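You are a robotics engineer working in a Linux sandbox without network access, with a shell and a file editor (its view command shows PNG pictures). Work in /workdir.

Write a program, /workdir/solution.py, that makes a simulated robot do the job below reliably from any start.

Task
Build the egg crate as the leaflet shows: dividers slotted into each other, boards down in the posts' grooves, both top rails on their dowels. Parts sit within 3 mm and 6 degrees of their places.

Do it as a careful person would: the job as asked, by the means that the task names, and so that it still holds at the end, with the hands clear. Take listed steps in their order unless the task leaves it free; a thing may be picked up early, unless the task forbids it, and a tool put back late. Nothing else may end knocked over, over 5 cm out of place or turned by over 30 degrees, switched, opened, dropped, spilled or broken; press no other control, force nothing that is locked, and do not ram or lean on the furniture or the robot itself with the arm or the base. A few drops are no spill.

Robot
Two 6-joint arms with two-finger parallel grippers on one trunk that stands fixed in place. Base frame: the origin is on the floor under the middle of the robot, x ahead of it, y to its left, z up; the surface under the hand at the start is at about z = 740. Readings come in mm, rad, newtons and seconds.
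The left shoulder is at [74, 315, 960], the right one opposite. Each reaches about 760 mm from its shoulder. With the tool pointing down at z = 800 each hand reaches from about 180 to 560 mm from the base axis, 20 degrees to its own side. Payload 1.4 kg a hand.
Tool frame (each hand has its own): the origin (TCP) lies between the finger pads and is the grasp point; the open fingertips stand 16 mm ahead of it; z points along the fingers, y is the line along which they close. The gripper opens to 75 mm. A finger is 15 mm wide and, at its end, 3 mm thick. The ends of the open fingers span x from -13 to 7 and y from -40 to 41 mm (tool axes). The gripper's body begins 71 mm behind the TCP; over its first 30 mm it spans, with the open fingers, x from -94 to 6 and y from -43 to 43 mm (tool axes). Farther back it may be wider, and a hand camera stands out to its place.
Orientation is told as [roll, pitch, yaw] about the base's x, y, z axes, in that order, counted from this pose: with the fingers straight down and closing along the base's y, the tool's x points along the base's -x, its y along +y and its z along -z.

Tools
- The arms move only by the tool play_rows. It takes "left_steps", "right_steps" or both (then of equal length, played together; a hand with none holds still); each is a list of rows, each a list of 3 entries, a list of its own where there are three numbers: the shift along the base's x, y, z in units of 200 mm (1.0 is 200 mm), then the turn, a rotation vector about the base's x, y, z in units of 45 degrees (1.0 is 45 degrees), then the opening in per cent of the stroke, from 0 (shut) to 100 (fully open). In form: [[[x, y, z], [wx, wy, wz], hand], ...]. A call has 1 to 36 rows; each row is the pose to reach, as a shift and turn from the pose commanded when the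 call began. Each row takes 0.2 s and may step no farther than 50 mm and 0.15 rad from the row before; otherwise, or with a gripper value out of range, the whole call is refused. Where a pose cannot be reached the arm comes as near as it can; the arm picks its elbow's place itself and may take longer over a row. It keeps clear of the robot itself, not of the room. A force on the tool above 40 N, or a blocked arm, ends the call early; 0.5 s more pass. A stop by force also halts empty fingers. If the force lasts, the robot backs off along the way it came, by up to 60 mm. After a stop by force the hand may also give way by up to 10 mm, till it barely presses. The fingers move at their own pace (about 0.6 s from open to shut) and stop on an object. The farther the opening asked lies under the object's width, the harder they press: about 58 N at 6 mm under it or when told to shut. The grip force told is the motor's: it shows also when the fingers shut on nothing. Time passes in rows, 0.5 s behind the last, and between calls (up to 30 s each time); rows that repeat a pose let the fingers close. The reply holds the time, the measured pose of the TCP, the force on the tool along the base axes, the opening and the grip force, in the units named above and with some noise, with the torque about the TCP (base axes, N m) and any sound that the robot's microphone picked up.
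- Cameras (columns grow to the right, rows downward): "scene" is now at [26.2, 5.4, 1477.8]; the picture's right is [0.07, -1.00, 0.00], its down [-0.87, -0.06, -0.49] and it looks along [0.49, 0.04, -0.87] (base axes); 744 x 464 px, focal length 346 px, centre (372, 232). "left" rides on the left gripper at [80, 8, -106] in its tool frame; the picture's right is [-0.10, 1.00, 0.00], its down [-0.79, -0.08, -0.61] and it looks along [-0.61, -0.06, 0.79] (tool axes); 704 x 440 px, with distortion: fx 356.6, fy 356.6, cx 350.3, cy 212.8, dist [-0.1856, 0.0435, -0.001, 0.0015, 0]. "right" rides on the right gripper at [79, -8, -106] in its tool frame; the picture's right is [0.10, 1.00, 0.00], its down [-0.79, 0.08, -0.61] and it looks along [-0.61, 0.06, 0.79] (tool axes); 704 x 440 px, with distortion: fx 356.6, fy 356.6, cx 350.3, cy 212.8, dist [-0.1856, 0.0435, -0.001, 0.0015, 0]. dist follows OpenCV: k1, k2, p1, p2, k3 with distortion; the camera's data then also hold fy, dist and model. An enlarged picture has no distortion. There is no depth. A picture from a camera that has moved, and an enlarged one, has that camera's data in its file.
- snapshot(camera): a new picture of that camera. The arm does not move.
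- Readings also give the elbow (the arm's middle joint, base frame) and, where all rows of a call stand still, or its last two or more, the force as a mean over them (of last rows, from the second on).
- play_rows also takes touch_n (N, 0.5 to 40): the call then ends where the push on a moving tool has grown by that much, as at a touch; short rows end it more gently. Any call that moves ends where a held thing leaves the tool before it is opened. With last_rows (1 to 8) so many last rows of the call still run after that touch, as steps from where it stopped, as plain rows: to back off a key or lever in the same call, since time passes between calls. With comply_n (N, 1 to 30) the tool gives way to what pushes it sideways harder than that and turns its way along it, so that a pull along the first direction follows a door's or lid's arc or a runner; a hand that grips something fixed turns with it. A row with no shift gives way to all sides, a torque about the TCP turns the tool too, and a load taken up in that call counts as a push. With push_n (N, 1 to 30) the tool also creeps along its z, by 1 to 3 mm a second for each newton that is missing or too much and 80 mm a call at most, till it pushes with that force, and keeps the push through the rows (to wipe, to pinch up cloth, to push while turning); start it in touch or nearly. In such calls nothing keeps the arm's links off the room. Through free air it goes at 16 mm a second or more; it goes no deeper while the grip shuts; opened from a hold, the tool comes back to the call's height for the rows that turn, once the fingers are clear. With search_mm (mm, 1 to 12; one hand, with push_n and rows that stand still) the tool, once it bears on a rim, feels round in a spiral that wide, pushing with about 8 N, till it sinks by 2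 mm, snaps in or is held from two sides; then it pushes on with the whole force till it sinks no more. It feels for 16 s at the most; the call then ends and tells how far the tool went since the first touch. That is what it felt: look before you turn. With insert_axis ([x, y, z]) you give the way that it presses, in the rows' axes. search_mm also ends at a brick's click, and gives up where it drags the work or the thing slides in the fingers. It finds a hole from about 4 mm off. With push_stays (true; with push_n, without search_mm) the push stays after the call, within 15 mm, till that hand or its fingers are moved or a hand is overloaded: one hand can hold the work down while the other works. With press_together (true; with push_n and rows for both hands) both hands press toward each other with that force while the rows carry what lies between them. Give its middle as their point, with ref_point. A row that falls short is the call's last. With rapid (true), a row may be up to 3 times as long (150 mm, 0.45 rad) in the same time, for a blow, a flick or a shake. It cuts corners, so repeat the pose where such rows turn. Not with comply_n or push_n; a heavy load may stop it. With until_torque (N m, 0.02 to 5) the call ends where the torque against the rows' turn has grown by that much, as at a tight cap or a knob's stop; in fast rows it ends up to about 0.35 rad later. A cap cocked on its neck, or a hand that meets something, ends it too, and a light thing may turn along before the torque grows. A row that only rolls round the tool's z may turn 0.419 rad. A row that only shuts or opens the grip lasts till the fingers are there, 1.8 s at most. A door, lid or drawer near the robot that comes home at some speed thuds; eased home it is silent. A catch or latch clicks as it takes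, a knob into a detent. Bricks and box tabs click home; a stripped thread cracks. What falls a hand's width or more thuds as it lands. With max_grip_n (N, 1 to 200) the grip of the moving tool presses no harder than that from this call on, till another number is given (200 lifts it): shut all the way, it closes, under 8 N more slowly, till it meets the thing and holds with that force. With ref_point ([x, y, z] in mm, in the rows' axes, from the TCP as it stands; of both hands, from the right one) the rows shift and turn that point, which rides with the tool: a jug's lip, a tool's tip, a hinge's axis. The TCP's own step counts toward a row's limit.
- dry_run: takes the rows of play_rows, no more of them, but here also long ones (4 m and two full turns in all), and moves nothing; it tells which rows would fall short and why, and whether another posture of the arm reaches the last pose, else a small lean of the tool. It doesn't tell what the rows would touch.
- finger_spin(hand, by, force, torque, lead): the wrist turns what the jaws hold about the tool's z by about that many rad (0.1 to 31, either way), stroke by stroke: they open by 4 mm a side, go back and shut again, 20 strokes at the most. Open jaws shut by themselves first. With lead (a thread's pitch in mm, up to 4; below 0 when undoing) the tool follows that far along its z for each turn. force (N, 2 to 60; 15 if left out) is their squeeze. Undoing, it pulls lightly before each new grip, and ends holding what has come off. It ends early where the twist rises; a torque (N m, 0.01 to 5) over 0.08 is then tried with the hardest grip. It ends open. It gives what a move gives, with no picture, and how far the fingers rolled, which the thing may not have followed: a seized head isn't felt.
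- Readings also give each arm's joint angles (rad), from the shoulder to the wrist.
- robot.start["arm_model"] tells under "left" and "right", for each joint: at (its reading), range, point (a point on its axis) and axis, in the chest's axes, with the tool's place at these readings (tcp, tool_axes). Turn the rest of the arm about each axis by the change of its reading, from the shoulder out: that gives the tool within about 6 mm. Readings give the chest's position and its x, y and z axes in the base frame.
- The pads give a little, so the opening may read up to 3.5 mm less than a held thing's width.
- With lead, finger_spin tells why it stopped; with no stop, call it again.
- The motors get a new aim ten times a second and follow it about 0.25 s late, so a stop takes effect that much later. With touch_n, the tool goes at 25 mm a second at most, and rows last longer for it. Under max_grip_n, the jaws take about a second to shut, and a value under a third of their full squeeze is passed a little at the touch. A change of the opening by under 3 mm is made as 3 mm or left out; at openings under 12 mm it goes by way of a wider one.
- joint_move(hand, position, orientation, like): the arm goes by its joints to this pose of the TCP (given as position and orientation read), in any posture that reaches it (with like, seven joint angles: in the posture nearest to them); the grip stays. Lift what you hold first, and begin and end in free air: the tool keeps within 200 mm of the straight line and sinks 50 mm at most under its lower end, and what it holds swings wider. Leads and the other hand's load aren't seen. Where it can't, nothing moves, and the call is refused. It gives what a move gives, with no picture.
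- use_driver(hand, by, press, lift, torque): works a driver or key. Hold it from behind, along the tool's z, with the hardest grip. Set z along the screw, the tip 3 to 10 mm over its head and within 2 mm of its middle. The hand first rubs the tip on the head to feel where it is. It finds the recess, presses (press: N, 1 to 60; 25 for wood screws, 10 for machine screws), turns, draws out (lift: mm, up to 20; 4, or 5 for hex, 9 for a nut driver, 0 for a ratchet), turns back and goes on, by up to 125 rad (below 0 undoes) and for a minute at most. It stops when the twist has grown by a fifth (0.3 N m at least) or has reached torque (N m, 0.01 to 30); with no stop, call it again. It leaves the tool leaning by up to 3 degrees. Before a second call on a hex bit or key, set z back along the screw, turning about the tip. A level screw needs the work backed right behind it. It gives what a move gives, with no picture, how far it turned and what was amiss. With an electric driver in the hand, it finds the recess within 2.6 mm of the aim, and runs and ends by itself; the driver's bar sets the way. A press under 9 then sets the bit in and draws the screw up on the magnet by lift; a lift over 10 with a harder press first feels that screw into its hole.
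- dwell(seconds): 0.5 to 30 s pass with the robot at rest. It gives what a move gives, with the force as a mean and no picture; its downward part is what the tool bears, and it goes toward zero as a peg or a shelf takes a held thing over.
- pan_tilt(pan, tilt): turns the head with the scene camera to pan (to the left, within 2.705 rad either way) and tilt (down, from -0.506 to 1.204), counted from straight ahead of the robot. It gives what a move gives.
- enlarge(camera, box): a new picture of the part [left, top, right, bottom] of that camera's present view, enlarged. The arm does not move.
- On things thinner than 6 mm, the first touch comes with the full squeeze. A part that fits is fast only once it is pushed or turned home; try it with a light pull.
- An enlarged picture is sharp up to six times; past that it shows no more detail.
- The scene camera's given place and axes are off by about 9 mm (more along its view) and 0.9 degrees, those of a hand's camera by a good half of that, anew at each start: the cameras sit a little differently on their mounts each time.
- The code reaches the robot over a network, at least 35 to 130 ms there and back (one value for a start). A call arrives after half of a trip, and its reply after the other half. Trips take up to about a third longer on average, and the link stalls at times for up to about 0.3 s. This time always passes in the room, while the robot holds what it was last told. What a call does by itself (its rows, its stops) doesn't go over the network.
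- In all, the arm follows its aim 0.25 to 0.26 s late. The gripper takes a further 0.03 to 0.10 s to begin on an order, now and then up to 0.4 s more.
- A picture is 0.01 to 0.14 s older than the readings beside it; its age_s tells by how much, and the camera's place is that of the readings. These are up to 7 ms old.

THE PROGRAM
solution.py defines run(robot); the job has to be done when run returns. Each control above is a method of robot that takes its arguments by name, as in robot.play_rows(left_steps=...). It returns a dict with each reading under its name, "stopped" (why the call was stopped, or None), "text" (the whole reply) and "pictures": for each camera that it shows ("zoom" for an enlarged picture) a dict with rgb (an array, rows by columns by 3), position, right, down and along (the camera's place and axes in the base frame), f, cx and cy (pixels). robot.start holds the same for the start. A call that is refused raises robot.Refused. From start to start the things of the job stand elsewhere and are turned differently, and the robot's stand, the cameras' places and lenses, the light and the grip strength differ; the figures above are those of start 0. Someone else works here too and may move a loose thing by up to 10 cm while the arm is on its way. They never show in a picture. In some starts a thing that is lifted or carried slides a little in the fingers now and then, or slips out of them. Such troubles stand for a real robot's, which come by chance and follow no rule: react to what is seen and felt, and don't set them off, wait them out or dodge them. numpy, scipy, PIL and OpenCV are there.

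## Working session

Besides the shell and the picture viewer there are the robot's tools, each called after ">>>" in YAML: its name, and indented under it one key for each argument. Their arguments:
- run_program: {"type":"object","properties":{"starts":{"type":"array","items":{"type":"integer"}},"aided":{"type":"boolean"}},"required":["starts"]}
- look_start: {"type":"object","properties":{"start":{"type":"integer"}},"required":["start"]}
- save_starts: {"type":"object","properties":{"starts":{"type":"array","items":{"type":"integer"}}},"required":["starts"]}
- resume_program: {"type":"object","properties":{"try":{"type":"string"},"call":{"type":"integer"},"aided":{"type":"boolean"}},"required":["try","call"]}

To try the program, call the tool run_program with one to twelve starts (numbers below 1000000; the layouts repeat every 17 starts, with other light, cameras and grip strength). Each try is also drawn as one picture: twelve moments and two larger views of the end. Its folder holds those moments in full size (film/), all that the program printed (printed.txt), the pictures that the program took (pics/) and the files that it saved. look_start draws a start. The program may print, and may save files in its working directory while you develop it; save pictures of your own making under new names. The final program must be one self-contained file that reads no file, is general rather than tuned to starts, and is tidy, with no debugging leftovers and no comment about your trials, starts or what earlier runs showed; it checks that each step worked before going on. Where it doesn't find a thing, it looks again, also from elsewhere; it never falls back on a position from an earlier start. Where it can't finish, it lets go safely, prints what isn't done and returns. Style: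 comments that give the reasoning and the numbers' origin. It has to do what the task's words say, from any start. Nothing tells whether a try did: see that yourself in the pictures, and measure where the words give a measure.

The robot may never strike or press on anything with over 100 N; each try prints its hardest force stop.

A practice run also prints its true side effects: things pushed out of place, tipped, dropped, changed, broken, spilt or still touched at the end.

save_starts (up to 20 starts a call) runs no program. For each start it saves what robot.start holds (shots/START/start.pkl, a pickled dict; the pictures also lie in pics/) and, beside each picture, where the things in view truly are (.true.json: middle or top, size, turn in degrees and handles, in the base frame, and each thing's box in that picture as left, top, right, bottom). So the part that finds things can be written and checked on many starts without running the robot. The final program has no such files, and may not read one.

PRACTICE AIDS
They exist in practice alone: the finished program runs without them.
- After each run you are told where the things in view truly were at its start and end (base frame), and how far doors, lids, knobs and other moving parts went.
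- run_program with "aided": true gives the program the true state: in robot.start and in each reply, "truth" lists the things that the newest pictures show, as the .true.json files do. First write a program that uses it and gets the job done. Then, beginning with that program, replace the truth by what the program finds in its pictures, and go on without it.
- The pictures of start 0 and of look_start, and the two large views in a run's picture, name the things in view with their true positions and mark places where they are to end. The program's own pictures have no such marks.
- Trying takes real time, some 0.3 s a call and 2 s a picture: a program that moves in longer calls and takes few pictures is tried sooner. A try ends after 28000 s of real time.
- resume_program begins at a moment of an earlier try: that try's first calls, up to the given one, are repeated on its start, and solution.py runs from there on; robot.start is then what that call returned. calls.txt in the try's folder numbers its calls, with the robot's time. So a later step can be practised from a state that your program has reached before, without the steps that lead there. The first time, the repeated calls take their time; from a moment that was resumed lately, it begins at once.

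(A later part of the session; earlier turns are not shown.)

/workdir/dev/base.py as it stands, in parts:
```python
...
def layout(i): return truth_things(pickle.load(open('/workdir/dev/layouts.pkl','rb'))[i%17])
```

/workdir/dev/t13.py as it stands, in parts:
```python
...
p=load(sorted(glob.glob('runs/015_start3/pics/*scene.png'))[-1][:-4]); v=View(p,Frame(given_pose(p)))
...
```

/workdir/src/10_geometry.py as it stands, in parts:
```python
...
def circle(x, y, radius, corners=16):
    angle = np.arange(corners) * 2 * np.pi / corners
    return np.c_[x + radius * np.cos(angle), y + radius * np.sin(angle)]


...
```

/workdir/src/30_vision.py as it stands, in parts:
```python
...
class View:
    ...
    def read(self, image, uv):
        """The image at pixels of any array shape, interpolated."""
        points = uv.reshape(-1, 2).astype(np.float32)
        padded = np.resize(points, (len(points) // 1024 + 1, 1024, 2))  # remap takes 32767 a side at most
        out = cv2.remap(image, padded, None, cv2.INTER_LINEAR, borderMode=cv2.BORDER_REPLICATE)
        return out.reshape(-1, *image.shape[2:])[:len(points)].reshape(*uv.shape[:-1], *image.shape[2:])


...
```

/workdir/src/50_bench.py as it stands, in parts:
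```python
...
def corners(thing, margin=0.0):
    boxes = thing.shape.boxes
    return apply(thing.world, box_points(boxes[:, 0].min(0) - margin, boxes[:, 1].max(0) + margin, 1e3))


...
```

```bash
cd /workdir && cat src/40_kinematics.py src/45_arm.py
```

```text
# ----------------------------------------------------------------------------
# The arm's geometry. Joints, alike for both arms and all 0 with the upper arm upright and the rest
# ahead: turn about z, three pitches about y, the wrist's swing about z, the roll about the tool.
# Lengths and ranges are those of robot.start["arm_model"].
# ----------------------------------------------------------------------------
LINKS = np.array([(0, 0, 0), (20, 0, 0), (0, 0, 264), (245, 0, 60), (74, 0, 0), (0, 0, 0)], float)
AXES = [2, 1, 1, 1, 2, 0]
FLANGE = pose((166.3, 0, -44), [(0, 0, 1), (0, 1, 0), (-1, 0, 0)])
# The elbow stops 15 degrees short of straight, the turn where the arm would pass the trunk.
LOW = np.array([-110, -88, -62, -88, -88, -118]) * DEG
HIGH = np.array([110, 118, 84, 88, 88, 118]) * DEG
DOWN = np.diag([-1.0, 1.0, -1.0])  # the tool's axes at orientation [0, 0, 0]


def about(axis, angle):
    """Poses that turn about a coordinate axis, for angles of any array shape."""
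    T = np.tile(np.eye(4), (*np.shape(angle), 1, 1))
    i, j = (axis + 1) % 3, (axis + 2) % 3
    T[..., i, i] = T[..., j, j] = np.cos(angle)
    T[..., j, i] = np.sin(angle)
    T[..., i, j] = -np.sin(angle)
    return T


def chain(shoulder, q):
    """The poses of the six links and of the tool."""
    frames, T = [], shoulder
    for i in range(6):
        T = T @ pose(LINKS[i]) @ about(AXES[i], q[..., i])
        frames.append(T)
    return frames + [T @ FLANGE]


def joints_for(shoulder, tool):
    """The joint angles, elbow up, for tool poses; out of reach the elbow comes out beyond its range."""
    T = inv(shoulder) @ tool @ inv(FLANGE)
    x, y, z = np.moveaxis(T[..., :3, 3], -1, 0)
    turn = np.arctan2(y, x)
    R = about(2, -turn) @ T
    # The pitch is counted from straight down, so that it never has to wrap.
    pitch = QUARTER + np.arctan2(-R[..., 0, 0], -R[..., 2, 0])
    swing = np.arcsin(np.clip(R[..., 1, 0], -1, 1))
    roll = np.arctan2(-R[..., 1, 2], R[..., 1, 1])
    out = np.hypot(x, y) - LINKS[1, 0] - LINKS[4, 0] * np.cos(pitch)
    up = z + LINKS[4, 0] * np.sin(pitch)
    upper, fore = LINKS[2, 2], np.linalg.norm(LINKS[3])
    cosine = (out ** 2 + up ** 2 - upper ** 2 - fore ** 2) / (2 * upper * fore)
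    bend = np.arccos(np.clip(cosine, -1, 1)) - np.maximum(cosine - 1, 0)
    lean = np.arctan2(out, up) - np.arctan2(fore * np.sin(bend), upper + fore * np.cos(bend))
    elbow = bend - np.arctan2(LINKS[3, 0], LINKS[3, 2])
    return np.stack([turn, lean, elbow, pitch - lean - elbow, swing, roll], -1)


def headroom(q):
    """How far the nearest joint is from the end of its range."""
    return np.minimum(q - LOW, HIGH - q).min(-1)


def point_slopes(frames, points):
    """The velocities of points on the tool for each joint: points by 3 by 6."""
    axes = np.array([T[:3, axis] for T, axis in zip(frames, AXES)])
    origins = np.array([T[:3, 3] for T in frames[:6]])
    return np.cross(axes, np.reshape(points, (-1, 1, 3)) - origins).transpose(0, 2, 1)


def tool_pose(p, heading, tilt):
    """Fingers down and leaning by tilt towards the heading; the camera is on the other side."""
    return pose(p, rot((0, 0, heading)) @ rot((0, -tilt, 0)) @ DOWN)


# ----------------------------------------------------------------------------
# The gripper's outline in the tool's axes, measured in pictures of the hands
# ----------------------------------------------------------------------------
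STROKE, TIP = 75.0, 16.0
# A finger is a plate, straight on the camera's side at x = 7: z, its far edge's x, its thickness.
FINGER = np.array([(TIP, -7, 2.0), (-11, -28, 6.0), (-40, -52, 17), (-52, -68, 21.5), (-65, -92, 23.3), (-73, -94, 23.3)])
CAMERA = pose((80, 0, -106))


def gripper_balls(opening):
    """Balls (x, y, z, radius) that cover the hand, small and close together at the fingertips."""
    balls = []
    for z in (16, 12, 8, 3, -2, -8, -14, -21, -28, -36, -45, -55):
        far, thick = (np.interp(-z, -FINGER[:, 0], FINGER[:, k]) for k in (1, 2))
        for x in np.linspace(far, 7, 4 if z > 0 else 6):
            balls += [(x, side * (opening / 2 + y), z, 0) for side in (-1, 1) for y in (0, thick)]
    wide = max(opening / 2 + 12, 32)
    balls += [(x, y, -78, 14) for x in (-82, -57, -31, -5) for y in np.linspace(-wide, wide, 4)]
    balls += [(-44, 0, z, 42) for z in (-120, -160, -200)]
    balls += [(x, 0, -120, 10) for x in (15, 35, 55)] + [(85, 0, -112, 22)]
    return np.array(balls)


def arm_balls(frames):
    """Balls that cover the upper arm and the forearm."""
    shoulder, elbow, wrist = (frames[i][..., :3, 3] for i in (1, 2, 3))
    centres = [a + (b - a) * s for a, b in ((shoulder, elbow), (elbow, wrist)) for s in (0.25, 0.5, 0.75, 1)]
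    centres = np.stack(centres, -2)
    return np.concatenate([centres, np.full((*centres.shape[:-1], 1), 55.0)], -1)


def carried(tools, balls):
    """Balls in the tool's axes, brought to tool poses."""
    centres = balls[:, :3] @ np.swapaxes(tools[..., :3, :3], -1, -2) + tools[..., None, :3, 3]
    return np.concatenate([centres, np.broadcast_to(balls[:, 3:], (*centres.shape[:-1], 1))], -1)


def clearance(balls, bodies, table=TABLE, enough=30.0):
    """The smallest gap between each set of balls and the table or the bodies' boxes."""
    row = balls.reshape(-1, 4)
    gap = np.minimum(row[:, 2] - row[:, 3] - table, enough)
    for body in bodies:
        T, boxes = body.world, body.shape.boxes
        lo, hi = boxes[:, 0].min(0), boxes[:, 1].max(0)
        local = (row[:, :3] - T[:3, 3]) @ T[:3, :3]
        near = np.flatnonzero((np.maximum(lo - local, local - hi).max(1) < row[:, 3] + enough))
        for lo, hi in boxes if len(near) else []:
            beyond = np.maximum(lo - local[near], local[near] - hi)
            distance = np.linalg.norm(np.maximum(beyond, 0), axis=1) + np.minimum(beyond.max(1), 0)
            gap[near] = np.minimum(gap[near], distance - row[near, 3])
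    return gap.reshape(balls.shape[:-1]).min(-1)


def finger_corners(opening, side, rows):
    return np.array([(x, side * (opening / 2 + y), z) for z, far, thick in FINGER[rows]
                     for x in (far, 7) for y in (0, thick)])


def fingers_shape(opening):
    """The fingers' outline as the hand's own camera sees it: the near outer edge and the pad's far edge."""
    shape = Shape()
    for side in (-1, 1):
        outer = [(7, thick, z) for z, _, thick in FINGER[[0, 1, 3]]]
        inner = [(7, 0, TIP)] + [(far, 0, z) for z, far, _ in FINGER[:3]]
        for line in (outer, inner):
            line = (np.array(line) + (0, opening / 2, 0)) * (1, side, 1)
            shape.edges += [(a, b, EX, EX, False) for a, b in zip(line, line[1:])]
    return shape


def box_points(lo, hi, step):
    """Points about step apart on the edges of a box."""
    ticks = [np.linspace(a, b, int((b - a) / step) + 2) for a, b in zip(lo, hi)]
    points = np.stack(np.meshgrid(*ticks), -1).reshape(-1, 3)
    return points[((points == lo) | (points == hi)).sum(1) >= 2]


# Boxes that cover the arm in pictures: (link, corner, corner). The first is the gripper's slide.
COVERS = [(link, box_points(np.array(lo, float), np.array(hi, float), 25)) for link, lo, hi in [
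    (6, (-96, -46, -95), (7, 46, -63)), (6, (-76, -32, -170), (-12, 32, -90)), (6, (-20, -20, -138), (108, 20, -92)),
    (3, (-40, -42, -45), (112, 42, 95)), (2, (-45, -52, -45), (285, 52, 105)), (1, (-50, -58, -60), (50, 58, 310))]]
# ----------------------------------------------------------------------------
# Driving a soft arm with friction, whose readings are off by degrees
# ----------------------------------------------------------------------------
ROW = 0.2
# Measured on the arms: how far a joint trails its command in steady motion, the shortest pulse
# that moves it at all, and the share of the rest of a pulse that it then follows.
TRAIL = np.array([0.42, 1.5, 0.9, 1.35, 1.15, 0.7]) * DEG
BREAKAWAY = np.array([0.7, 1.6, 1.15, 1.25, 1.25, 1.0]) * DEG
FOLLOWS = np.array([0.6, 0.85, 0.75, 0.65, 0.65, 0.65])
STIFFNESS = np.array([80, 80, 80, 10, 10, 10]) * 1000.0  # N mm per rad, from the give under known loads
PLAY = np.array([0.16, 0, 0, 0, 0.09, 0.1]) * DEG  # gravity takes up the play of the three pitch joints
SUBSETS = (np.arange(1, 64)[:, None] >> np.arange(6)) & 1 > 0


class Halt(Exception):
    """Something that the step in hand cannot go on from."""


class Lost(Halt):
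    """The held part has left the fingers."""


def gravity_torques(frames):
    """The weight's torque on each joint in N m, with rough masses: it only scales the fitted sag."""
    at = [T[..., :3, 3] for T in frames]
    hand = at[6] - 40 * frames[6][..., :3, 0] - 85 * frames[6][..., :3, 2]
    loads = [(1, (at[1] + at[2]) / 2, 0.0137), (2, (at[2] + at[3]) / 2, 0.0098), (3, (at[3] + at[4]) / 2, 0.0044),
             (4, at[4], 0.0039), (5, hand, 0.0069)]
    return np.stack([sum((np.cross(c - at[j], -EZ * weight) * frames[j][..., :3, AXES[j]]).sum(-1)
                         for link, c, weight in loads if link >= j) for j in range(6)], -1)


class Arm:
    def __init__(self, robot, name):
        self.robot, self.name = robot, name
        self.side = 1 if name == "left" else -1
        x, y, _ = robot.start["arm_model"][name]["point"][0]
        self.shoulder = pose((x, y, round(robot.start["chest position"][2])))
        # The readings' errors, estimated from pictures as the work goes on: joint offsets, sag per
        # N m, the place of the shoulder and that of the fingers on the flange.
        self.errors = np.zeros(24)
        self.errors[9] = 0.4 * DEG
        self.doubt = np.diag(np.r_[np.full(6, 1.8 * DEG), np.array([0.01, 0.1, 0.15, 0.4, 0.3, 0.3]) * DEG,
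                                   spread(7, 0.5), spread(1.5, 0.4)] ** 2)
        self.breakaway = np.array([BREAKAWAY, BREAKAWAY])  # for turning forth and back
        self.hand, self.held, self.grip = Frame(np.eye(4)), None, 100.0
        self.q = self.aim = None
        self.slack = np.zeros(6)
        self.read(robot.start)
        self.aim, self.in_step = self.q, False
        given = inv(chain(self.shoulder, self.q)[-1]) @ given_pose(robot.start["pictures"][name])
        self.camera = Frame(given, parent=self.hand)

    # -- where the hand truly is
    def bias(self, q, errors):
        return errors[:6] + errors[6:12] * gravity_torques(chain(self.shoulder, q)) + self.slack

    def links(self, q, errors=None):
        """The true poses of the links and the tool at the readings q."""
        errors = self.errors if errors is None else errors
        frames = chain(nudge(self.shoulder, errors[12:18]), q + self.bias(q, errors))
        return frames[:6] + [nudge(frames[6], errors[18:])]

    def solve(self, tools):
        """The readings at which the tool truly has these poses."""
        q = joints_for(nudge(self.shoulder, self.errors[12:18]), tools @ inv(nudge(np.eye(4), self.errors[18:])))
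        return q - self.bias(q - self.errors[:6], self.errors)

    def error_slopes(self):
        here = self.links(self.q)[-1]
        return np.array([twist_between(here, self.links(self.q, self.errors + 1e-4 * e)[-1])
                         for e in np.eye(24)]).T * 1e4

    def hand_doubt(self):
        H = self.error_slopes()
        return H @ self.doubt @ H.T

    def learn(self, covariance, widen):
        """Takes over the hand's pose as fitted to pictures, with hand_doubt() * widen as prior (a Kalman step)."""
        self.doubt = self.doubt * widen
        H = self.error_slopes()
        prior = H @ self.doubt @ H.T
        gain = self.doubt @ H.T @ np.linalg.inv(prior)
        self.doubt = self.doubt - gain @ (prior - covariance) @ gain.T
        for _ in range(2):
            self.errors = self.errors + gain @ twist_between(self.links(self.q)[-1], self.hand.local)
        self.hand.local = self.links(self.q)[-1]

    def read(self, reply):
        R = Rotation.from_euler("xyz", reply[self.name + "_orientation"]).as_matrix() @ DOWN
        before, self.q = self.q, joints_for(self.shoulder, pose(reply[self.name + "_position"], R))
        self.width = reply[self.name + "_gripper_width"]
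        if before is not None:
            moved = self.q - before
            self.slack = np.clip(self.slack - moved, -PLAY, PLAY)
            # What the model leaves out, about 0.1 degrees a joint, changes as the arm moves.
            self.doubt[:6, :6] += np.eye(6) * (0.1 * DEG) ** 2 * min(1, 0.002 + np.abs(moved).max() / 0.3)
        self.hand.local = self.links(self.q)[-1]

    # -- commands
    def play(self, aims, **options):
        """Commands one row for each set of joint angles. Tells whether all rows ran."""
        limit = 3 if options.get("rapid") else 1
        rows = []
        for aim in np.clip(aims, LOW - [0, 0, 6 * DEG, 0, 0, 0], HIGH):
            last = rows[-1] if rows else self.aim
            step = twist_between(*chain(self.shoulder, np.array([last, aim]))[-1])
            parts = int(max(np.linalg.norm(step[:3]) / 47, np.linalg.norm(step[3:]) / 0.14) / limit) + 1
            rows += [last + (aim - last) * (i + 1) / parts for i in range(parts)]
        for i in range(0, len(rows), 36):
            origin, *tools = chain(self.shoulder, np.array([self.aim] + rows[i:i + 36]))[-1]
            steps = [[((T[:3, 3] - origin[:3, 3]) / 200).tolist(),
                      (rotvec(T[:3, :3] @ origin[:3, :3].T) / (45 * DEG)).tolist(), self.grip] for T in tools]
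            reply = self.robot.play_rows(**{self.name + "_steps": steps}, **options)
            self.read(reply)
            self.aim = rows[i:i + 36][-1]
            if reply["stopped"]:
                print(f"The {self.name} arm stopped: {reply['stopped']}")
                self.aim, self.in_step = self.q, False
                return False
        return True

    def synchronise(self):
        """Rows count from the commanded pose, which no reading tells; a joint move sets it anew."""
        T = chain(self.shoulder, self.q)[-1]
        try:
            reply = self.robot.joint_move(hand=self.name, position=T[:3, 3].tolist(),
                                          orientation=Rotation.from_matrix(T[:3, :3] @ DOWN).as_euler("xyz").tolist())
        except self.robot.Refused:
            return
        self.aim, self.in_step = self.q, True
        self.read(reply)

    def open_to(self, opening):
        self.grip = float(np.clip(100 * opening / STROKE, 0, 100))
        return self.play([self.q] * 3)

    def follow(self, path, speed=200.0, push=np.zeros(6)):
        """Runs through joint angles at about speed mm/s, each command ahead by what friction holds back."""
        path = np.vstack([self.q, path])
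        tools = chain(self.shoulder, path)[-1]
        legs = np.maximum(np.linalg.norm(np.diff(tools[:, :3, 3], axis=0), axis=1),
                          np.abs(np.diff(path, axis=0)).max(1) * 330)
        way = np.r_[0, np.cumsum(legs + 1e-6)]
        count = int(way[-1] / (speed * ROW)) + 3
        pace = np.minimum(np.minimum(np.arange(count), np.arange(count)[::-1]) + 0.7, 2.5)
        marks = np.r_[0, np.cumsum(pace)] / pace.sum() * way[-1]
        q = np.stack([np.interp(marks, way, joint) for joint in path.T], 1)
        # A joint that has next to no way to go is better left sticking.
        left = np.array([q[min(i + 3, count)] - q[max(i - 3, 0)] for i in range(1, count + 1)])
        lead = TRAIL * np.sign(np.diff(q, axis=0)) * (np.abs(left) > 0.15 * DEG)
        return self.play(np.vstack([q[1:] + lead, q[-1] + lead[-1], q[-1]]) + push)

    def line(self, start, goal, count=8):
        """Joint angles along the straight way between two true tool poses."""
        turn = rotvec(goal[:3, :3] @ start[:3, :3].T)
        return self.solve(np.array([pose(start[:3, 3] + s * (goal[:3, 3] - start[:3, 3]), rot(s * turn) @ start[:3, :3])
                                    for s in np.arange(1, count + 1) / count]))

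    def glide(self, goal, speed=60.0, **options):
        return self.follow(self.line(self.hand.world, goal), speed, **options)

    def pressing(self, force, point):
        """The lead of the joints' commands that makes a point of the hand exert a force."""
        return force @ point_slopes(self.links(self.q), point)[0] / STIFFNESS

    def pulse(self, change):
        """Moves joints by little: a short command past their friction, then back to where they should be."""
        way = (change < 0).astype(int), np.arange(6)
        size = (self.breakaway[way] + np.abs(change) / FOLLOWS) * (change != 0)
        before = self.q
        done = self.play([before + np.sign(change) * size] * 2 + [before + change], rapid=True)
        short = (np.abs(change) - (self.q - before) * np.sign(change)) * (change != 0)
        stuck = (change != 0) & (np.abs(self.q - before) < 0.08 * DEG)
        self.breakaway[way] += np.clip(0.4 * short / FOLLOWS, -0.25 * DEG, 0.25 * DEG) + 0.05 * DEG * stuck
        self.breakaway = np.clip(self.breakaway, 0.5 * BREAKAWAY, 1.7 * BREAKAWAY)
        return done

    def settle(self, goal, measure, pulses=12):
        """Pulses the tool towards goal till measure @ (its twist from there) is within 1 in every row."""
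        for attempt in range(pulses + 1):
            miss = measure @ twist_between(goal, self.hand.world)
            if np.abs(miss).max() < 1 or attempt == pulses:
                return np.abs(miss).max()
            frames = self.links(self.q)
            axes = np.array([T[:3, axis] for T, axis in zip(frames, AXES)]).T
            slopes = measure @ np.vstack([goal[:3, :3].T @ point_slopes(frames, frames[6][:3, 3])[0],
                                          goal[:3, :3].T @ axes])
            # Every joint that moves adds its own scatter, so as few are moved as will do.
            options = []
            for used in SUBSETS:
                A = slopes[:, used]
                reach = (A * A).sum(0)
                change = np.zeros(6)
                change[used] = -np.linalg.solve(A.T @ A + np.diag(0.04 * reach + 1.0), A.T @ miss)
                scatter = (reach * ((0.1 * DEG) ** 2 + (0.2 * change[used]) ** 2)).sum()
                options.append((((miss + slopes @ change) ** 2).sum() + scatter, change))
            if not self.pulse(min(options, key=lambda option: option[0])[1]):
                return np.inf
```

```bash
cd /workdir && cat src/50_bench.py dev/base.py dev/build.sh dev/e10.py
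```

```text
# ----------------------------------------------------------------------------
# What is where: the arms, the cameras and the things, kept up to date from pictures
# ----------------------------------------------------------------------------
class Changed(Halt):
    """The pictures don't show a thing where it was."""


def corners(thing, margin=0.0):
    boxes = thing.shape.boxes
    return apply(thing.world, box_points(boxes[:, 0].min(0) - margin, boxes[:, 1].max(0) + margin, 1e3))


def outline_balls(thing, step=10):
    """Points on the edges of a thing's box, in its own axes, as balls of no size."""
    boxes = thing.shape.boxes
    return np.pad(box_points(boxes[:, 0].min(0), boxes[:, 1].max(0), step), ((0, 0), (0, 1)))


class Bench:
    def __init__(self, robot):
        self.robot, self.rng = robot, np.random.default_rng(0)
        self.left, self.right = self.arms = Arm(robot, "left"), Arm(robot, "right")
        self.things, self.marks = [], []
        self.floor = self.head = self.open_table = None
        self.wide = {arm.name: View(robot.start["pictures"][arm.name], arm.camera) for arm in self.arms}
        # The plate that carries the arms may overhang the table.
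        self.trunk = Frame(np.eye(4), Shape().solid((-300, -520, 800), (150, 520, 865)))

    def other(self, arm):
        return self.right if arm is self.left else self.left

    def family(self, thing):
        return [t for t in self.things if t.rides_on(thing)]

    def strangers(self, *frames):
        return [t for t in self.things if not any(t.rides_on(frame) for frame in frames)]

    # -- pictures
    def view(self, arm=None, points=None):
        """A picture from a hand or the head, enlarged on the points if there are any, the arms masked."""
        name, camera = (arm.name, arm.camera) if arm else ("scene", self.head)
        if points is None:
            picture = self.robot.snapshot(camera=name)["pictures"][name]
        else:
            size, uv = self.wide[name].size, self.wide[name].project(points)
            half = np.clip((np.ptp(uv, axis=0) / size).max(), 1 / 6, 0.98) * size / 2
            centre = np.clip((uv.min(0) + uv.max(0)) / 2, half + 1, size - half - 1)
            box = np.r_[centre - half, centre + half].round(1).tolist()
            picture = self.robot.enlarge(camera=name, box=box)["pictures"]["zoom"]
        view = View(picture, camera)
        self.mask(view)
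        return view

    def mask(self, view):
        view.blind = np.zeros(view.size[::-1], np.uint8)
        for arm in self.arms:
            frames, own = arm.links(arm.q), view.camera is arm.camera
            lumps = [apply(frames[6], finger_corners(arm.width, side, rows))
                     for side in (-1, 1) for rows in ([0, 1], [1, 2], [2, 3, 4, 5])]
            lumps += [apply(frames[link], points) for link, points in (COVERS[:1] if own else COVERS)]
            margin = 1.2 if own else 2 + np.sqrt(np.trace(arm.hand_doubt()[:3, :3]))
            for lump in lumps:
                local = apply(inv(view.camera.world), lump)
                local = local[local[:, 2] > 20]
                if len(local) > 2:
                    hull = cv2.convexHull(view.pixels(local).round().astype(np.int32))
                    cv2.fillConvexPoly(view.blind, hull, 1)
                    cv2.polylines(view.blind, [hull], True, 1, int(2 * margin * view.f[0] / local[:, 2].mean()) + 1)

    def look(self, views, *wanted):
        """Fits the hands and the things to the views. The wanted things have to show, each where it may be."""
        shown = [t for t in self.things if any(view.faces(corners(t, 20)) for view in views)]
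        arms = [arm for arm in self.arms if arm.held or any(view.camera is arm.camera for view in views)]
        free = {arm.hand: arm.hand_doubt() for arm in arms}
        free.update({t: t.doubt for t in shown if t.parent is None or t in wanted or t.parent is self.floor})
        before = {frame: frame.local for frame in free}
        means = {**before, **{t: t.place for t in free if t in shown and t.place is not None}}
        for widen in (1, 9):
            self.home_in(views, shown, arms, {frame: C * widen for frame, C in free.items()}, wanted)
            self.marks, doubts = fit(views, shown, shown, {frame: C * widen for frame, C in free.items()},
                                     (3, 1.5, 1), means)
            missing = [t for t in wanted if not self.shows(t)]
            astray = [m for m in self.marks if len(m.uv) > 60 and support([m])[1] < 0.35]
            if not missing and not astray:
                break
            for frame in free:
                frame.local = before[frame]
        else:
            raise Changed(f"the {missing[0].name} is not where it was" if missing else "things have moved")
        for arm in arms:
            arm.learn(doubts[arm.hand], widen)
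        for thing in shown:
            if thing in free and thing.place is None:
                thing.doubt = doubts[thing] + (sliding(0.3, 0.1) if thing.parent is None else doubt(0.1, 0.05))

    def home_in(self, views, shown, arms, free, wanted):
        """Brings whatever may be many pixels off near enough for the fit."""
        fixed = [view for view in views if view.camera is self.head]
        standing = [t for t in shown if not any(t.rides_on(arm.hand) for arm in arms)]
        for thing in standing:
            if thing.parent is None and any(t.rides_on(thing) for t in wanted):
                family = self.family(thing)
                clear = sum(len(Marks(view, family, shown).uv) for view in fixed) > 80
                hunt(fixed if clear else views, family, shown, thing, free[thing], self.rng)
        for arm in arms:
            hunt([view for view in views if view.camera is arm.camera], standing, shown, arm.hand, free[arm.hand],
                 self.rng)
        parts = [t for t in wanted if t.parent is not None and t in free]
        if parts:
            rest = [t for t in standing if t not in parts]
            fit(views, rest, shown, {f: C for f, C in free.items() if f.parent is None}, (3, 1.5))
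            for part in parts:
                hunt(views, [part], shown, part, free[part], self.rng)

    def shows(self, thing):
        count, share = support(self.marks, thing)
        return count >= 15 and share > 0.45

    # -- the first look round
    def find_kit(self):
        """Finds the floor, the racks with their parts and the rails, and the head camera's true place."""
        for pan, tilt in ((0, 0.98), (0.12, 0.9), (-0.12, 1.06)):
            self.robot.pan_tilt(pan=pan, tilt=tilt)
            self.robot.dwell(seconds=0.5)
            picture = self.robot.snapshot(camera="scene")["pictures"]["scene"]
            self.head, self.things = Frame(given_pose(picture)), []
            wide = self.wide["scene"] = View(picture, self.head)
            self.mask(wide)
            survey, shares = Survey(wide), []
            for kind in [FLOOR, *RACKS, RAIL, RAIL]:
                thing = Thing(kind, flat(0, 0, FLOOR_TOP if kind is FLOOR else TABLE))
                family = [thing] + [Thing(stocked, local, thing) for stocked, local in kind.stock]
                shares.append(search(survey, thing, family, self.things, self.rng) / (0.7 if kind is RAIL else 0.42))
                self.things += family
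            if min(shares) > 1:
                break
        else:
            raise Halt("the kit could not be found")
        self.floor = self.things[0]
        tops = [t for t in self.things if t.parent is None]
        views = [self.view(None, np.vstack([corners(t, 15) for t in self.family(top)])) for top in tops[:4]]
        # The known sizes and the level table give the camera's height and lean.
        free = {self.head: doubt(10, 1), **{t: sliding(30, 5) for t in tops}}
        fit([wide], self.things, self.things, free, (2, 1))
        fit([wide] + views, self.things, self.things, free, (4, 2, 1))
        for post in (t for t in self.things if t.kind is POST):
            self.turn_to_fit(post, views)
        self.marks, _ = fit([wide] + views, self.things, self.things, free, (1.5, 1))
        self.open_table = Survey(wide).open_table(self.things)

    def turn_to_fit(self, post, views):
        """Colour doesn't tell which way a post's grooves face; the edges do."""
        options = []
        for local in [post.local @ flat(0, 0, 0, k * QUARTER) for k in range(4)]:
            post.local = local
            marks = [Marks(view, [post], self.things, pitch=3) for view in views]
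            marks = [m for m in marks if len(m.uv)]
            for m in marks:
                m.search(3)
            count, share = support(marks)
            options.append((count * (share - 0.55), local))
        post.local = max(options, key=lambda option: option[0])[1]

    def find_fingers(self, arm, views):
        """The camera sits some millimetres off its given place on the hand; the fingers' outline tells where."""
        fingers = Frame(np.eye(4), fingers_shape(arm.width), arm.hand)
        loose = doubt(4, 0.3)
        given = arm.camera.local
        hunt(views, [fingers], [], arm.camera, loose, self.rng)
        marks, _ = fit(views, [fingers], [], {arm.camera: loose}, (3, 1.5, 1), {arm.camera: given})
        return support(marks)[1]
import json,pickle,time,glob,sys
for f in sorted(glob.glob('/workdir/src/*.py')): exec(compile(open(f).read(),f,'exec'))
np.set_printoptions(precision=2,suppress=True,linewidth=170)
def load(p):
    d=json.load(open(p+'.json')); d['rgb']=cv2.imread(p+'.png')[:,:,::-1].copy(); return d
def draw(view,marks,scale=1):
    im=cv2.resize(view.rgb[:,:,::-1],None,fx=scale,fy=scale,interpolation=cv2.INTER_LINEAR).copy()
    if view.blind is not None:
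        b=cv2.resize(view.blind,im.shape[1::-1],interpolation=cv2.INTER_NEAREST)>0; im[b]=im[b]*.7+(70,0,0)
    m=[m for m in marks if m.view is view]
    if m:
        m=m[0]
        w=m.residuals(1.)[1] if hasattr(m,'sure') else np.ones(len(m.uv))
        for p,ww in zip(m.uv,w):
            cv2.circle(im,tuple((((p+.5)*scale-.5)*8).round().astype(int)),6,(0,255,0) if ww>.15 else (255,0,255),-1,cv2.LINE_AA,3)
    return im
KINDS={'egg crate floor':(FLOOR,758),'corner post':(POST,756),'long divider':(LONG,748),'long side board':(SIDE,748),'end board':(END,748),'top rail':(RAIL,740),'cross divider':(CROSS,748)}
def truth_things(t):
    T=[Thing(KINDS[x['name']][0],flat(*x['centre'][:2],KINDS[x['name']][1],x['yaw']*DEG)) for x in t if x['name'] in KINDS]
    for r in RACKS:
        ps=[p for p in T if p.kind in [k for k,_ in r.stock]]
        if len(ps)!=len(r.stock): continue
        c=np.mean([p.world[:2,3] for p in ps],0)
        yaw=yaw_of(ps[0].world) if r.name!='post block' else yaw_of(max(ps,key=lambda p:p.world[1,3]).world)+QUARTER
        rk=Thing(r,flat(*c,740,yaw)); T.append(rk)
        for p in ps: p.attach(rk)
    return T
def layout(i): return truth_things(pickle.load(open('/workdir/dev/layouts.pkl','rb'))[i%17])
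#!/bin/bash
# build.sh [extra files...] : solution.py from src/*.py (+ dev extras)
cd /workdir; : > solution.py
first=1
for f in src/*.py "$@"; do [ $first = 1 ] || printf '\n\n' >> solution.py; first=0; cat $f >> solution.py; done
python3 -m py_compile solution.py && wc -l solution.py
import pickle
np.set_printoptions(precision=2,suppress=True,linewidth=170)
def run(robot):
    A=[Arm(robot,h) for h in('left','right')]
    for a in A:
        a.synchronise(); print('sync',a.in_step,(a.q-a.aim)/DEG)
        g=a.solve(tool_pose((230,520*a.side,950),50*DEG*a.side,0))
        a.follow([g]); print('park',(a.q-g)/DEG)
    P=[robot.snapshot(camera='scene')]
    r=robot.pan_tilt(pan=0.0,tilt=0.98); print(r['clock'],list(r['pictures']))
    P.append(robot.snapshot(camera='scene'))
    for box in([60,40,400,320],[340,40,680,320]): P.append(robot.enlarge(camera='scene',box=box))
    pickle.dump([robot.start]+P,open('log.pkl','wb'))
    a=A[0]; rng=np.random.default_rng(0)
    W=np.diag(1/np.r_[.6,.6,2,np.array([.7,.7,.35])*DEG])
    for i in range(5):
        G=tool_pose((380+rng.uniform(-50,50),150+rng.uniform(-50,50),940),rng.uniform(-1,0),rng.uniform(0,.4))
        g=a.solve(G); a.follow([g]); print('go',(a.q-g)/DEG)
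        G=shifted(G,(0,0,-30)); a.glide(G); print(' glide',(a.q-a.solve(G))/DEG,twist_between(G,a.hand.world)/spread(1,1))
        n=[0]; f=a.pulse
        def p(c): n[0]+=1; return f(c)
        a.pulse=p; print(' settle',a.settle(G,W,20),n); a.pulse=f
    print(a.breakaway/DEG)
```

View /workdir/start0/pics/000_scene.png

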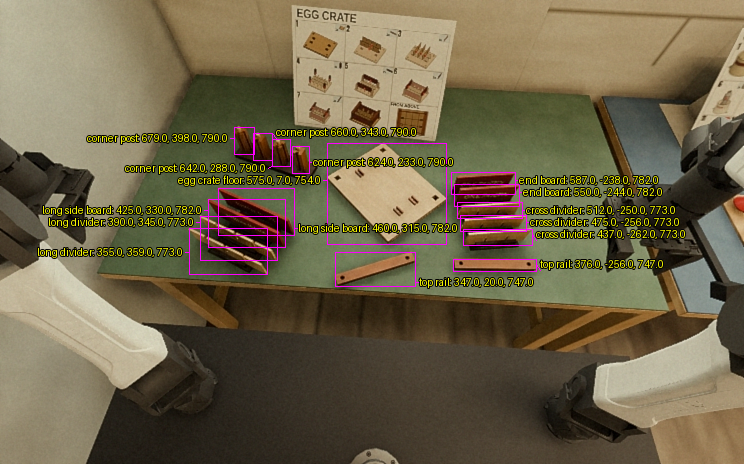

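```bash
cd /workdir && cat dev/t11.py dev/t13.py dev/t15.py dev/t16.py; ls runs; ls runs/015*; cat runs/015*/calls.txt | head -30; cat > dev/lay.py <<'E'
exec(open('/workdir/dev/base.py').read())
ims=[]
for i in range(17):
    T=layout(i); im=np.full((330,480,3),255,np.uint8)
    def px(p): return np.c_[240-p[:,1]*.3,320-p[:,0]*.35].round().astype(np.int32)
    for t in sorted(T,key=lambda t:t.parent is not None):
        c=corners(t); cv2.polylines(im,[cv2.convexHull(px(c))],True,{'red':(0,0,200),'wood':(0,160,160),'brown':(0,50,100),'orange':(0,128,255),'pale':(200,100,0)}.get(t.kind.colour,(120,120,120)),1)
    for s in(1,-1): cv2.circle(im,tuple(px(np.array([[60,300*s]]))[0]),4,(0,0,0),-1)
    cv2.putText(im,str(i),(5,20),0,.7,(0,0,0),2); ims.append(im)
ims.append(ims[0]*0)
cv2.imwrite('/workdir/dev/a.png',np.vstack([np.hstack(ims[i:i+3]) for i in range(0,18,3)]))
E
python3 dev/lay.py
```

```text
exec(open('dev/base.py').read())
SH={'left':pose((60,300,960)),'right':pose((60,-300,960))}
def grasps(kind):
    out=[]
    heads=[0,np.pi] if kind is not POST else [k*QUARTER for k in range(4)]
    for hd in heads:
        for t in range(-20,61,5):
            for x in ([0] if kind is POST else np.arange(-5,6)*13.):
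                if abs(x)>kind.half-15 and x: continue
                for d in {RAIL:[10],POST:[26]}.get(kind,[16,22]):
                    tt=t*DEG
                    z=kind.height-d+TIP*np.cos(tt)+7*abs(np.sin(tt))
                    back=(TIP-6)*np.sin(tt)
                    out.append((tool_pose((x-back*np.cos(hd),-back*np.sin(hd),z),hd,tt),hd,t,x,d))
    return out
if __name__=='__main__':
  for i in range(17):
    T=layout(i); s=''
    for kind in LEAFLET:
        g=grasps(kind); G=np.array([x[0] for x in g]); tl=np.array([x[2] for x in g]); xs=np.array([x[3] for x in g])
        h='left' if kind in(LONG,POST,SIDE) else 'right'
        s+=' | '+kind.name[:4]
        for p in sorted([p for p in T if p.kind is kind],key=lambda p:p.world[0,3]):
            W=p.world@G; U=shifted(p.world,(0,0,30))@G
            hr=np.minimum(headroom(joints_for(SH[h],W)),headroom(joints_for(SH[h],U)))
            others=[o for o in T if o is not p and (kind in(RAIL,POST) or LEAFLET.index(o.kind)>=LEAFLET.index(kind) if o.kind in LEAFLET else True)]
            c=clearance(carried(W,gripper_balls(kind.thickness+14)),others)
            ok=(hr>4*DEG)&(c>2.5)
            s+=' %s'%(f'{tl[ok].min()}..{tl[ok].max()}' if ok.any() else f'NO({hr[c>2.5].max()/DEG:.0f})')
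    print(i,s)
exec(open('dev/t11.py').read().split("if __name__")[0])
p=load(sorted(glob.glob('runs/015_start3/pics/*scene.png'))[-1][:-4]); v=View(p,Frame(given_pose(p)))
print('plate',v.on_level([(106/.8*744/704,279/.8*744/704),(490/.8*744/704,280/.8*744/704)],865),p['position'])
LIFT={LONG:10,CROSS:50,POST:14,SIDE:70,END:70,RAIL:13}
floor=Thing(FLOOR,flat(0,0,758)); built=[floor]; OK={}
for kind in LEAFLET:
    g=grasps(kind); G=np.array([x[0] for x in g])
    here=[Thing(kind,pl,floor) for pl in kind.places]
    for k,pl in enumerate(here):
        others=built+[o for o in here if o is not pl]
        c=np.minimum(*[clearance(carried(pl.world@G,gripper_balls(kind.thickness+w)),others) for w in(0,12)])
        ok=c>2.5; OK[kind,k]=ok
        print(kind.name,k,ok.sum(),len(ok),sorted(set((round(x[1]/DEG),x[2]) for x,o in zip(g,ok) if o and x[2] in(-20,0,20,30,40,50))) if kind is POST else sorted(set((x[2],int(x[3]),x[4]) for x,o in zip(g,ok) if o and x[1]==0 and x[2] in(0,30) and abs(x[3])<30)))
    built+=here
for yaw in range(-90,90,15):
    print('yaw',yaw)
    for x in range(500,300,-40):
        row=''
        for y in range(120,-121,-40):
            F=flat(x,y,758,yaw*DEG); s=''
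            for kind in LEAFLET:
                G=np.array([x[0] for x in grasps(kind)]) if (kind,'G') not in OK else OK[kind,'G']; OK[kind,'G']=G
                h='left' if kind in(LONG,POST,SIDE) else 'right'; good=True
                for k,pl in enumerate(kind.places):
                    W=F@pl@G[OK[kind,k]]; U=W.copy(); U[:,2,3]+=LIFT[kind]+20
                    good&=(np.minimum(headroom(joints_for(SH[h],W)),headroom(joints_for(SH[h],U)))>5*DEG).any()
                s+='.' if good else kind.name[0]
            row+=' '+s
        print(x,row)
exec(open('dev/base.py').read())
rng=np.random.default_rng(0); ims=[]
for i in (0,2,8,3,6,9,10,12,13):
    if i in(0,2,8): P=[pickle.load(open(f'shots/{i}/start.pkl','rb'))['pictures']['scene']]
    else: P=[load(f[:-4]) for f in sorted(glob.glob(f'runs/015_start{i}/pics/*.png'))[-3:]]
    cam=Frame(given_pose(P[0])); V=[View(p,cam) for p in P]; t0=time.time()
    S=Survey(V[0]); known=[]; out=[]
    for kind in [FLOOR]+RACKS+[RAIL,RAIL]:
        th=Thing(kind,flat(0,0,FLOOR_TOP if kind is FLOOR else TABLE)); fam=[th]+[Thing(k,l,th) for k,l in kind.stock]
        sh=search(S,th,fam,known,rng); known+=fam; out.append(sh)
    tops=[t for t in known if t.parent is None]
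    m,C=fit(V,known,known,{cam:doubt(10,1),**{t:sliding(30,5) for t in tops}},(4,2,1,1))
    T=[t for t in layout(i) if t.parent is None]
    print(i,'%.1fs'%(time.time()-t0),np.array(out),np.array([support(m,t)[1] for t in tops]),[min((int(np.linalg.norm(t.world[:2,3]-u.world[:2,3])),int(wrap(yaw_of(t.world)-yaw_of(u.world),np.pi if t.kind in(RAIL,FLOOR) else 2*np.pi)/DEG)) for u in T if u.kind is t.kind) for t in tops])
    ims.append(cv2.applyColorMap(np.clip(S.open_table(known)*4,0,255).astype(np.uint8),cv2.COLORMAP_JET)[::-1,::-1])
cv2.imwrite('dev/a.png',np.vstack([np.hstack(ims[k:k+3]) for k in(0,3,6)]))
exec(open('dev/base.py').read())
class R: pass
ims=[]; D={'left':[],'right':[]}
for i in range(17):
    r=R(); r.start=pickle.load(open(f'shots/{i}/start.pkl','rb')); b=Bench(r)
    for a in b.arms:
        v=b.wide[a.name]; g=a.camera.local; sh=b.find_fingers(a,[v]); D[a.name].append(np.r_[a.camera.local[:3,3]-g[:3,3],twist_between(g,a.camera.local)[3:]/DEG,sh])
        if i in(1,4):
            m=Marks(v,[Frame(np.eye(4),fingers_shape(a.width),a.hand)],[],3); m.search(3); b.mask(v); ims.append(draw(v,[m],2)[260:,160:1300])
for h in D: print(np.mean(D[h],0),np.std(D[h],0),np.array(D[h])[:,-1])
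cv2.imwrite('dev/a.png',np.vstack(ims[:3]))
002_start1
003_start0
004_start0
005_start0
006_start0
007_start0
008_start0
009_start0
010_start0
011_start0
012_start0
012_start1
012_start2
013_start3
013_start4
013_start5
014_start0
015_start10
015_start12
015_start13
015_start3
015_start6
015_start9
runs/015_start10:
calls.txt
film
film.png
log.pkl
pics
printed.txt
solution.py

runs/015_start12:
calls.txt
film
film.png
log.pkl
pics
printed.txt
solution.py

runs/015_start13:
calls.txt
film
film.png
log.pkl
pics
printed.txt
solution.py

runs/015_start3:
calls.txt
film
film.png
log.pkl
pics
printed.txt
solution.py

runs/015_start6:
calls.txt
film
film.png
log.pkl
pics
printed.txt
solution.py

runs/015_start9:
calls.txt
film
film.png
log.pkl
pics
printed.txt
solution.py
1 0.8 s joint_move
2 4.2 s play_rows
3 5.0 s joint_move
4 7.9 s play_rows
5 8.0 s snapshot
6 9.2 s pan_tilt
7 9.2 s snapshot
8 9.3 s enlarge
9 9.5 s enlarge
10 15.3 s play_rows
11 17.5 s play_rows
12 18.7 s play_rows
13 21.4 s play_rows
14 23.6 s play_rows
15 24.8 s play_rows
16 27.0 s play_rows
17 29.2 s play_rows
18 30.4 s play_rows
19 32.6 s play_rows
20 34.8 s play_rows
21 36.0 s play_rows
22 38.4 s play_rows
23 40.6 s play_rows
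24 41.8 s play_rows
1 0.8 s joint_move
2 4.0 s play_rows
3 4.8 s joint_move
4 7.8 s play_rows
5 7.9 s snapshot
6 9.1 s pan_tilt
```

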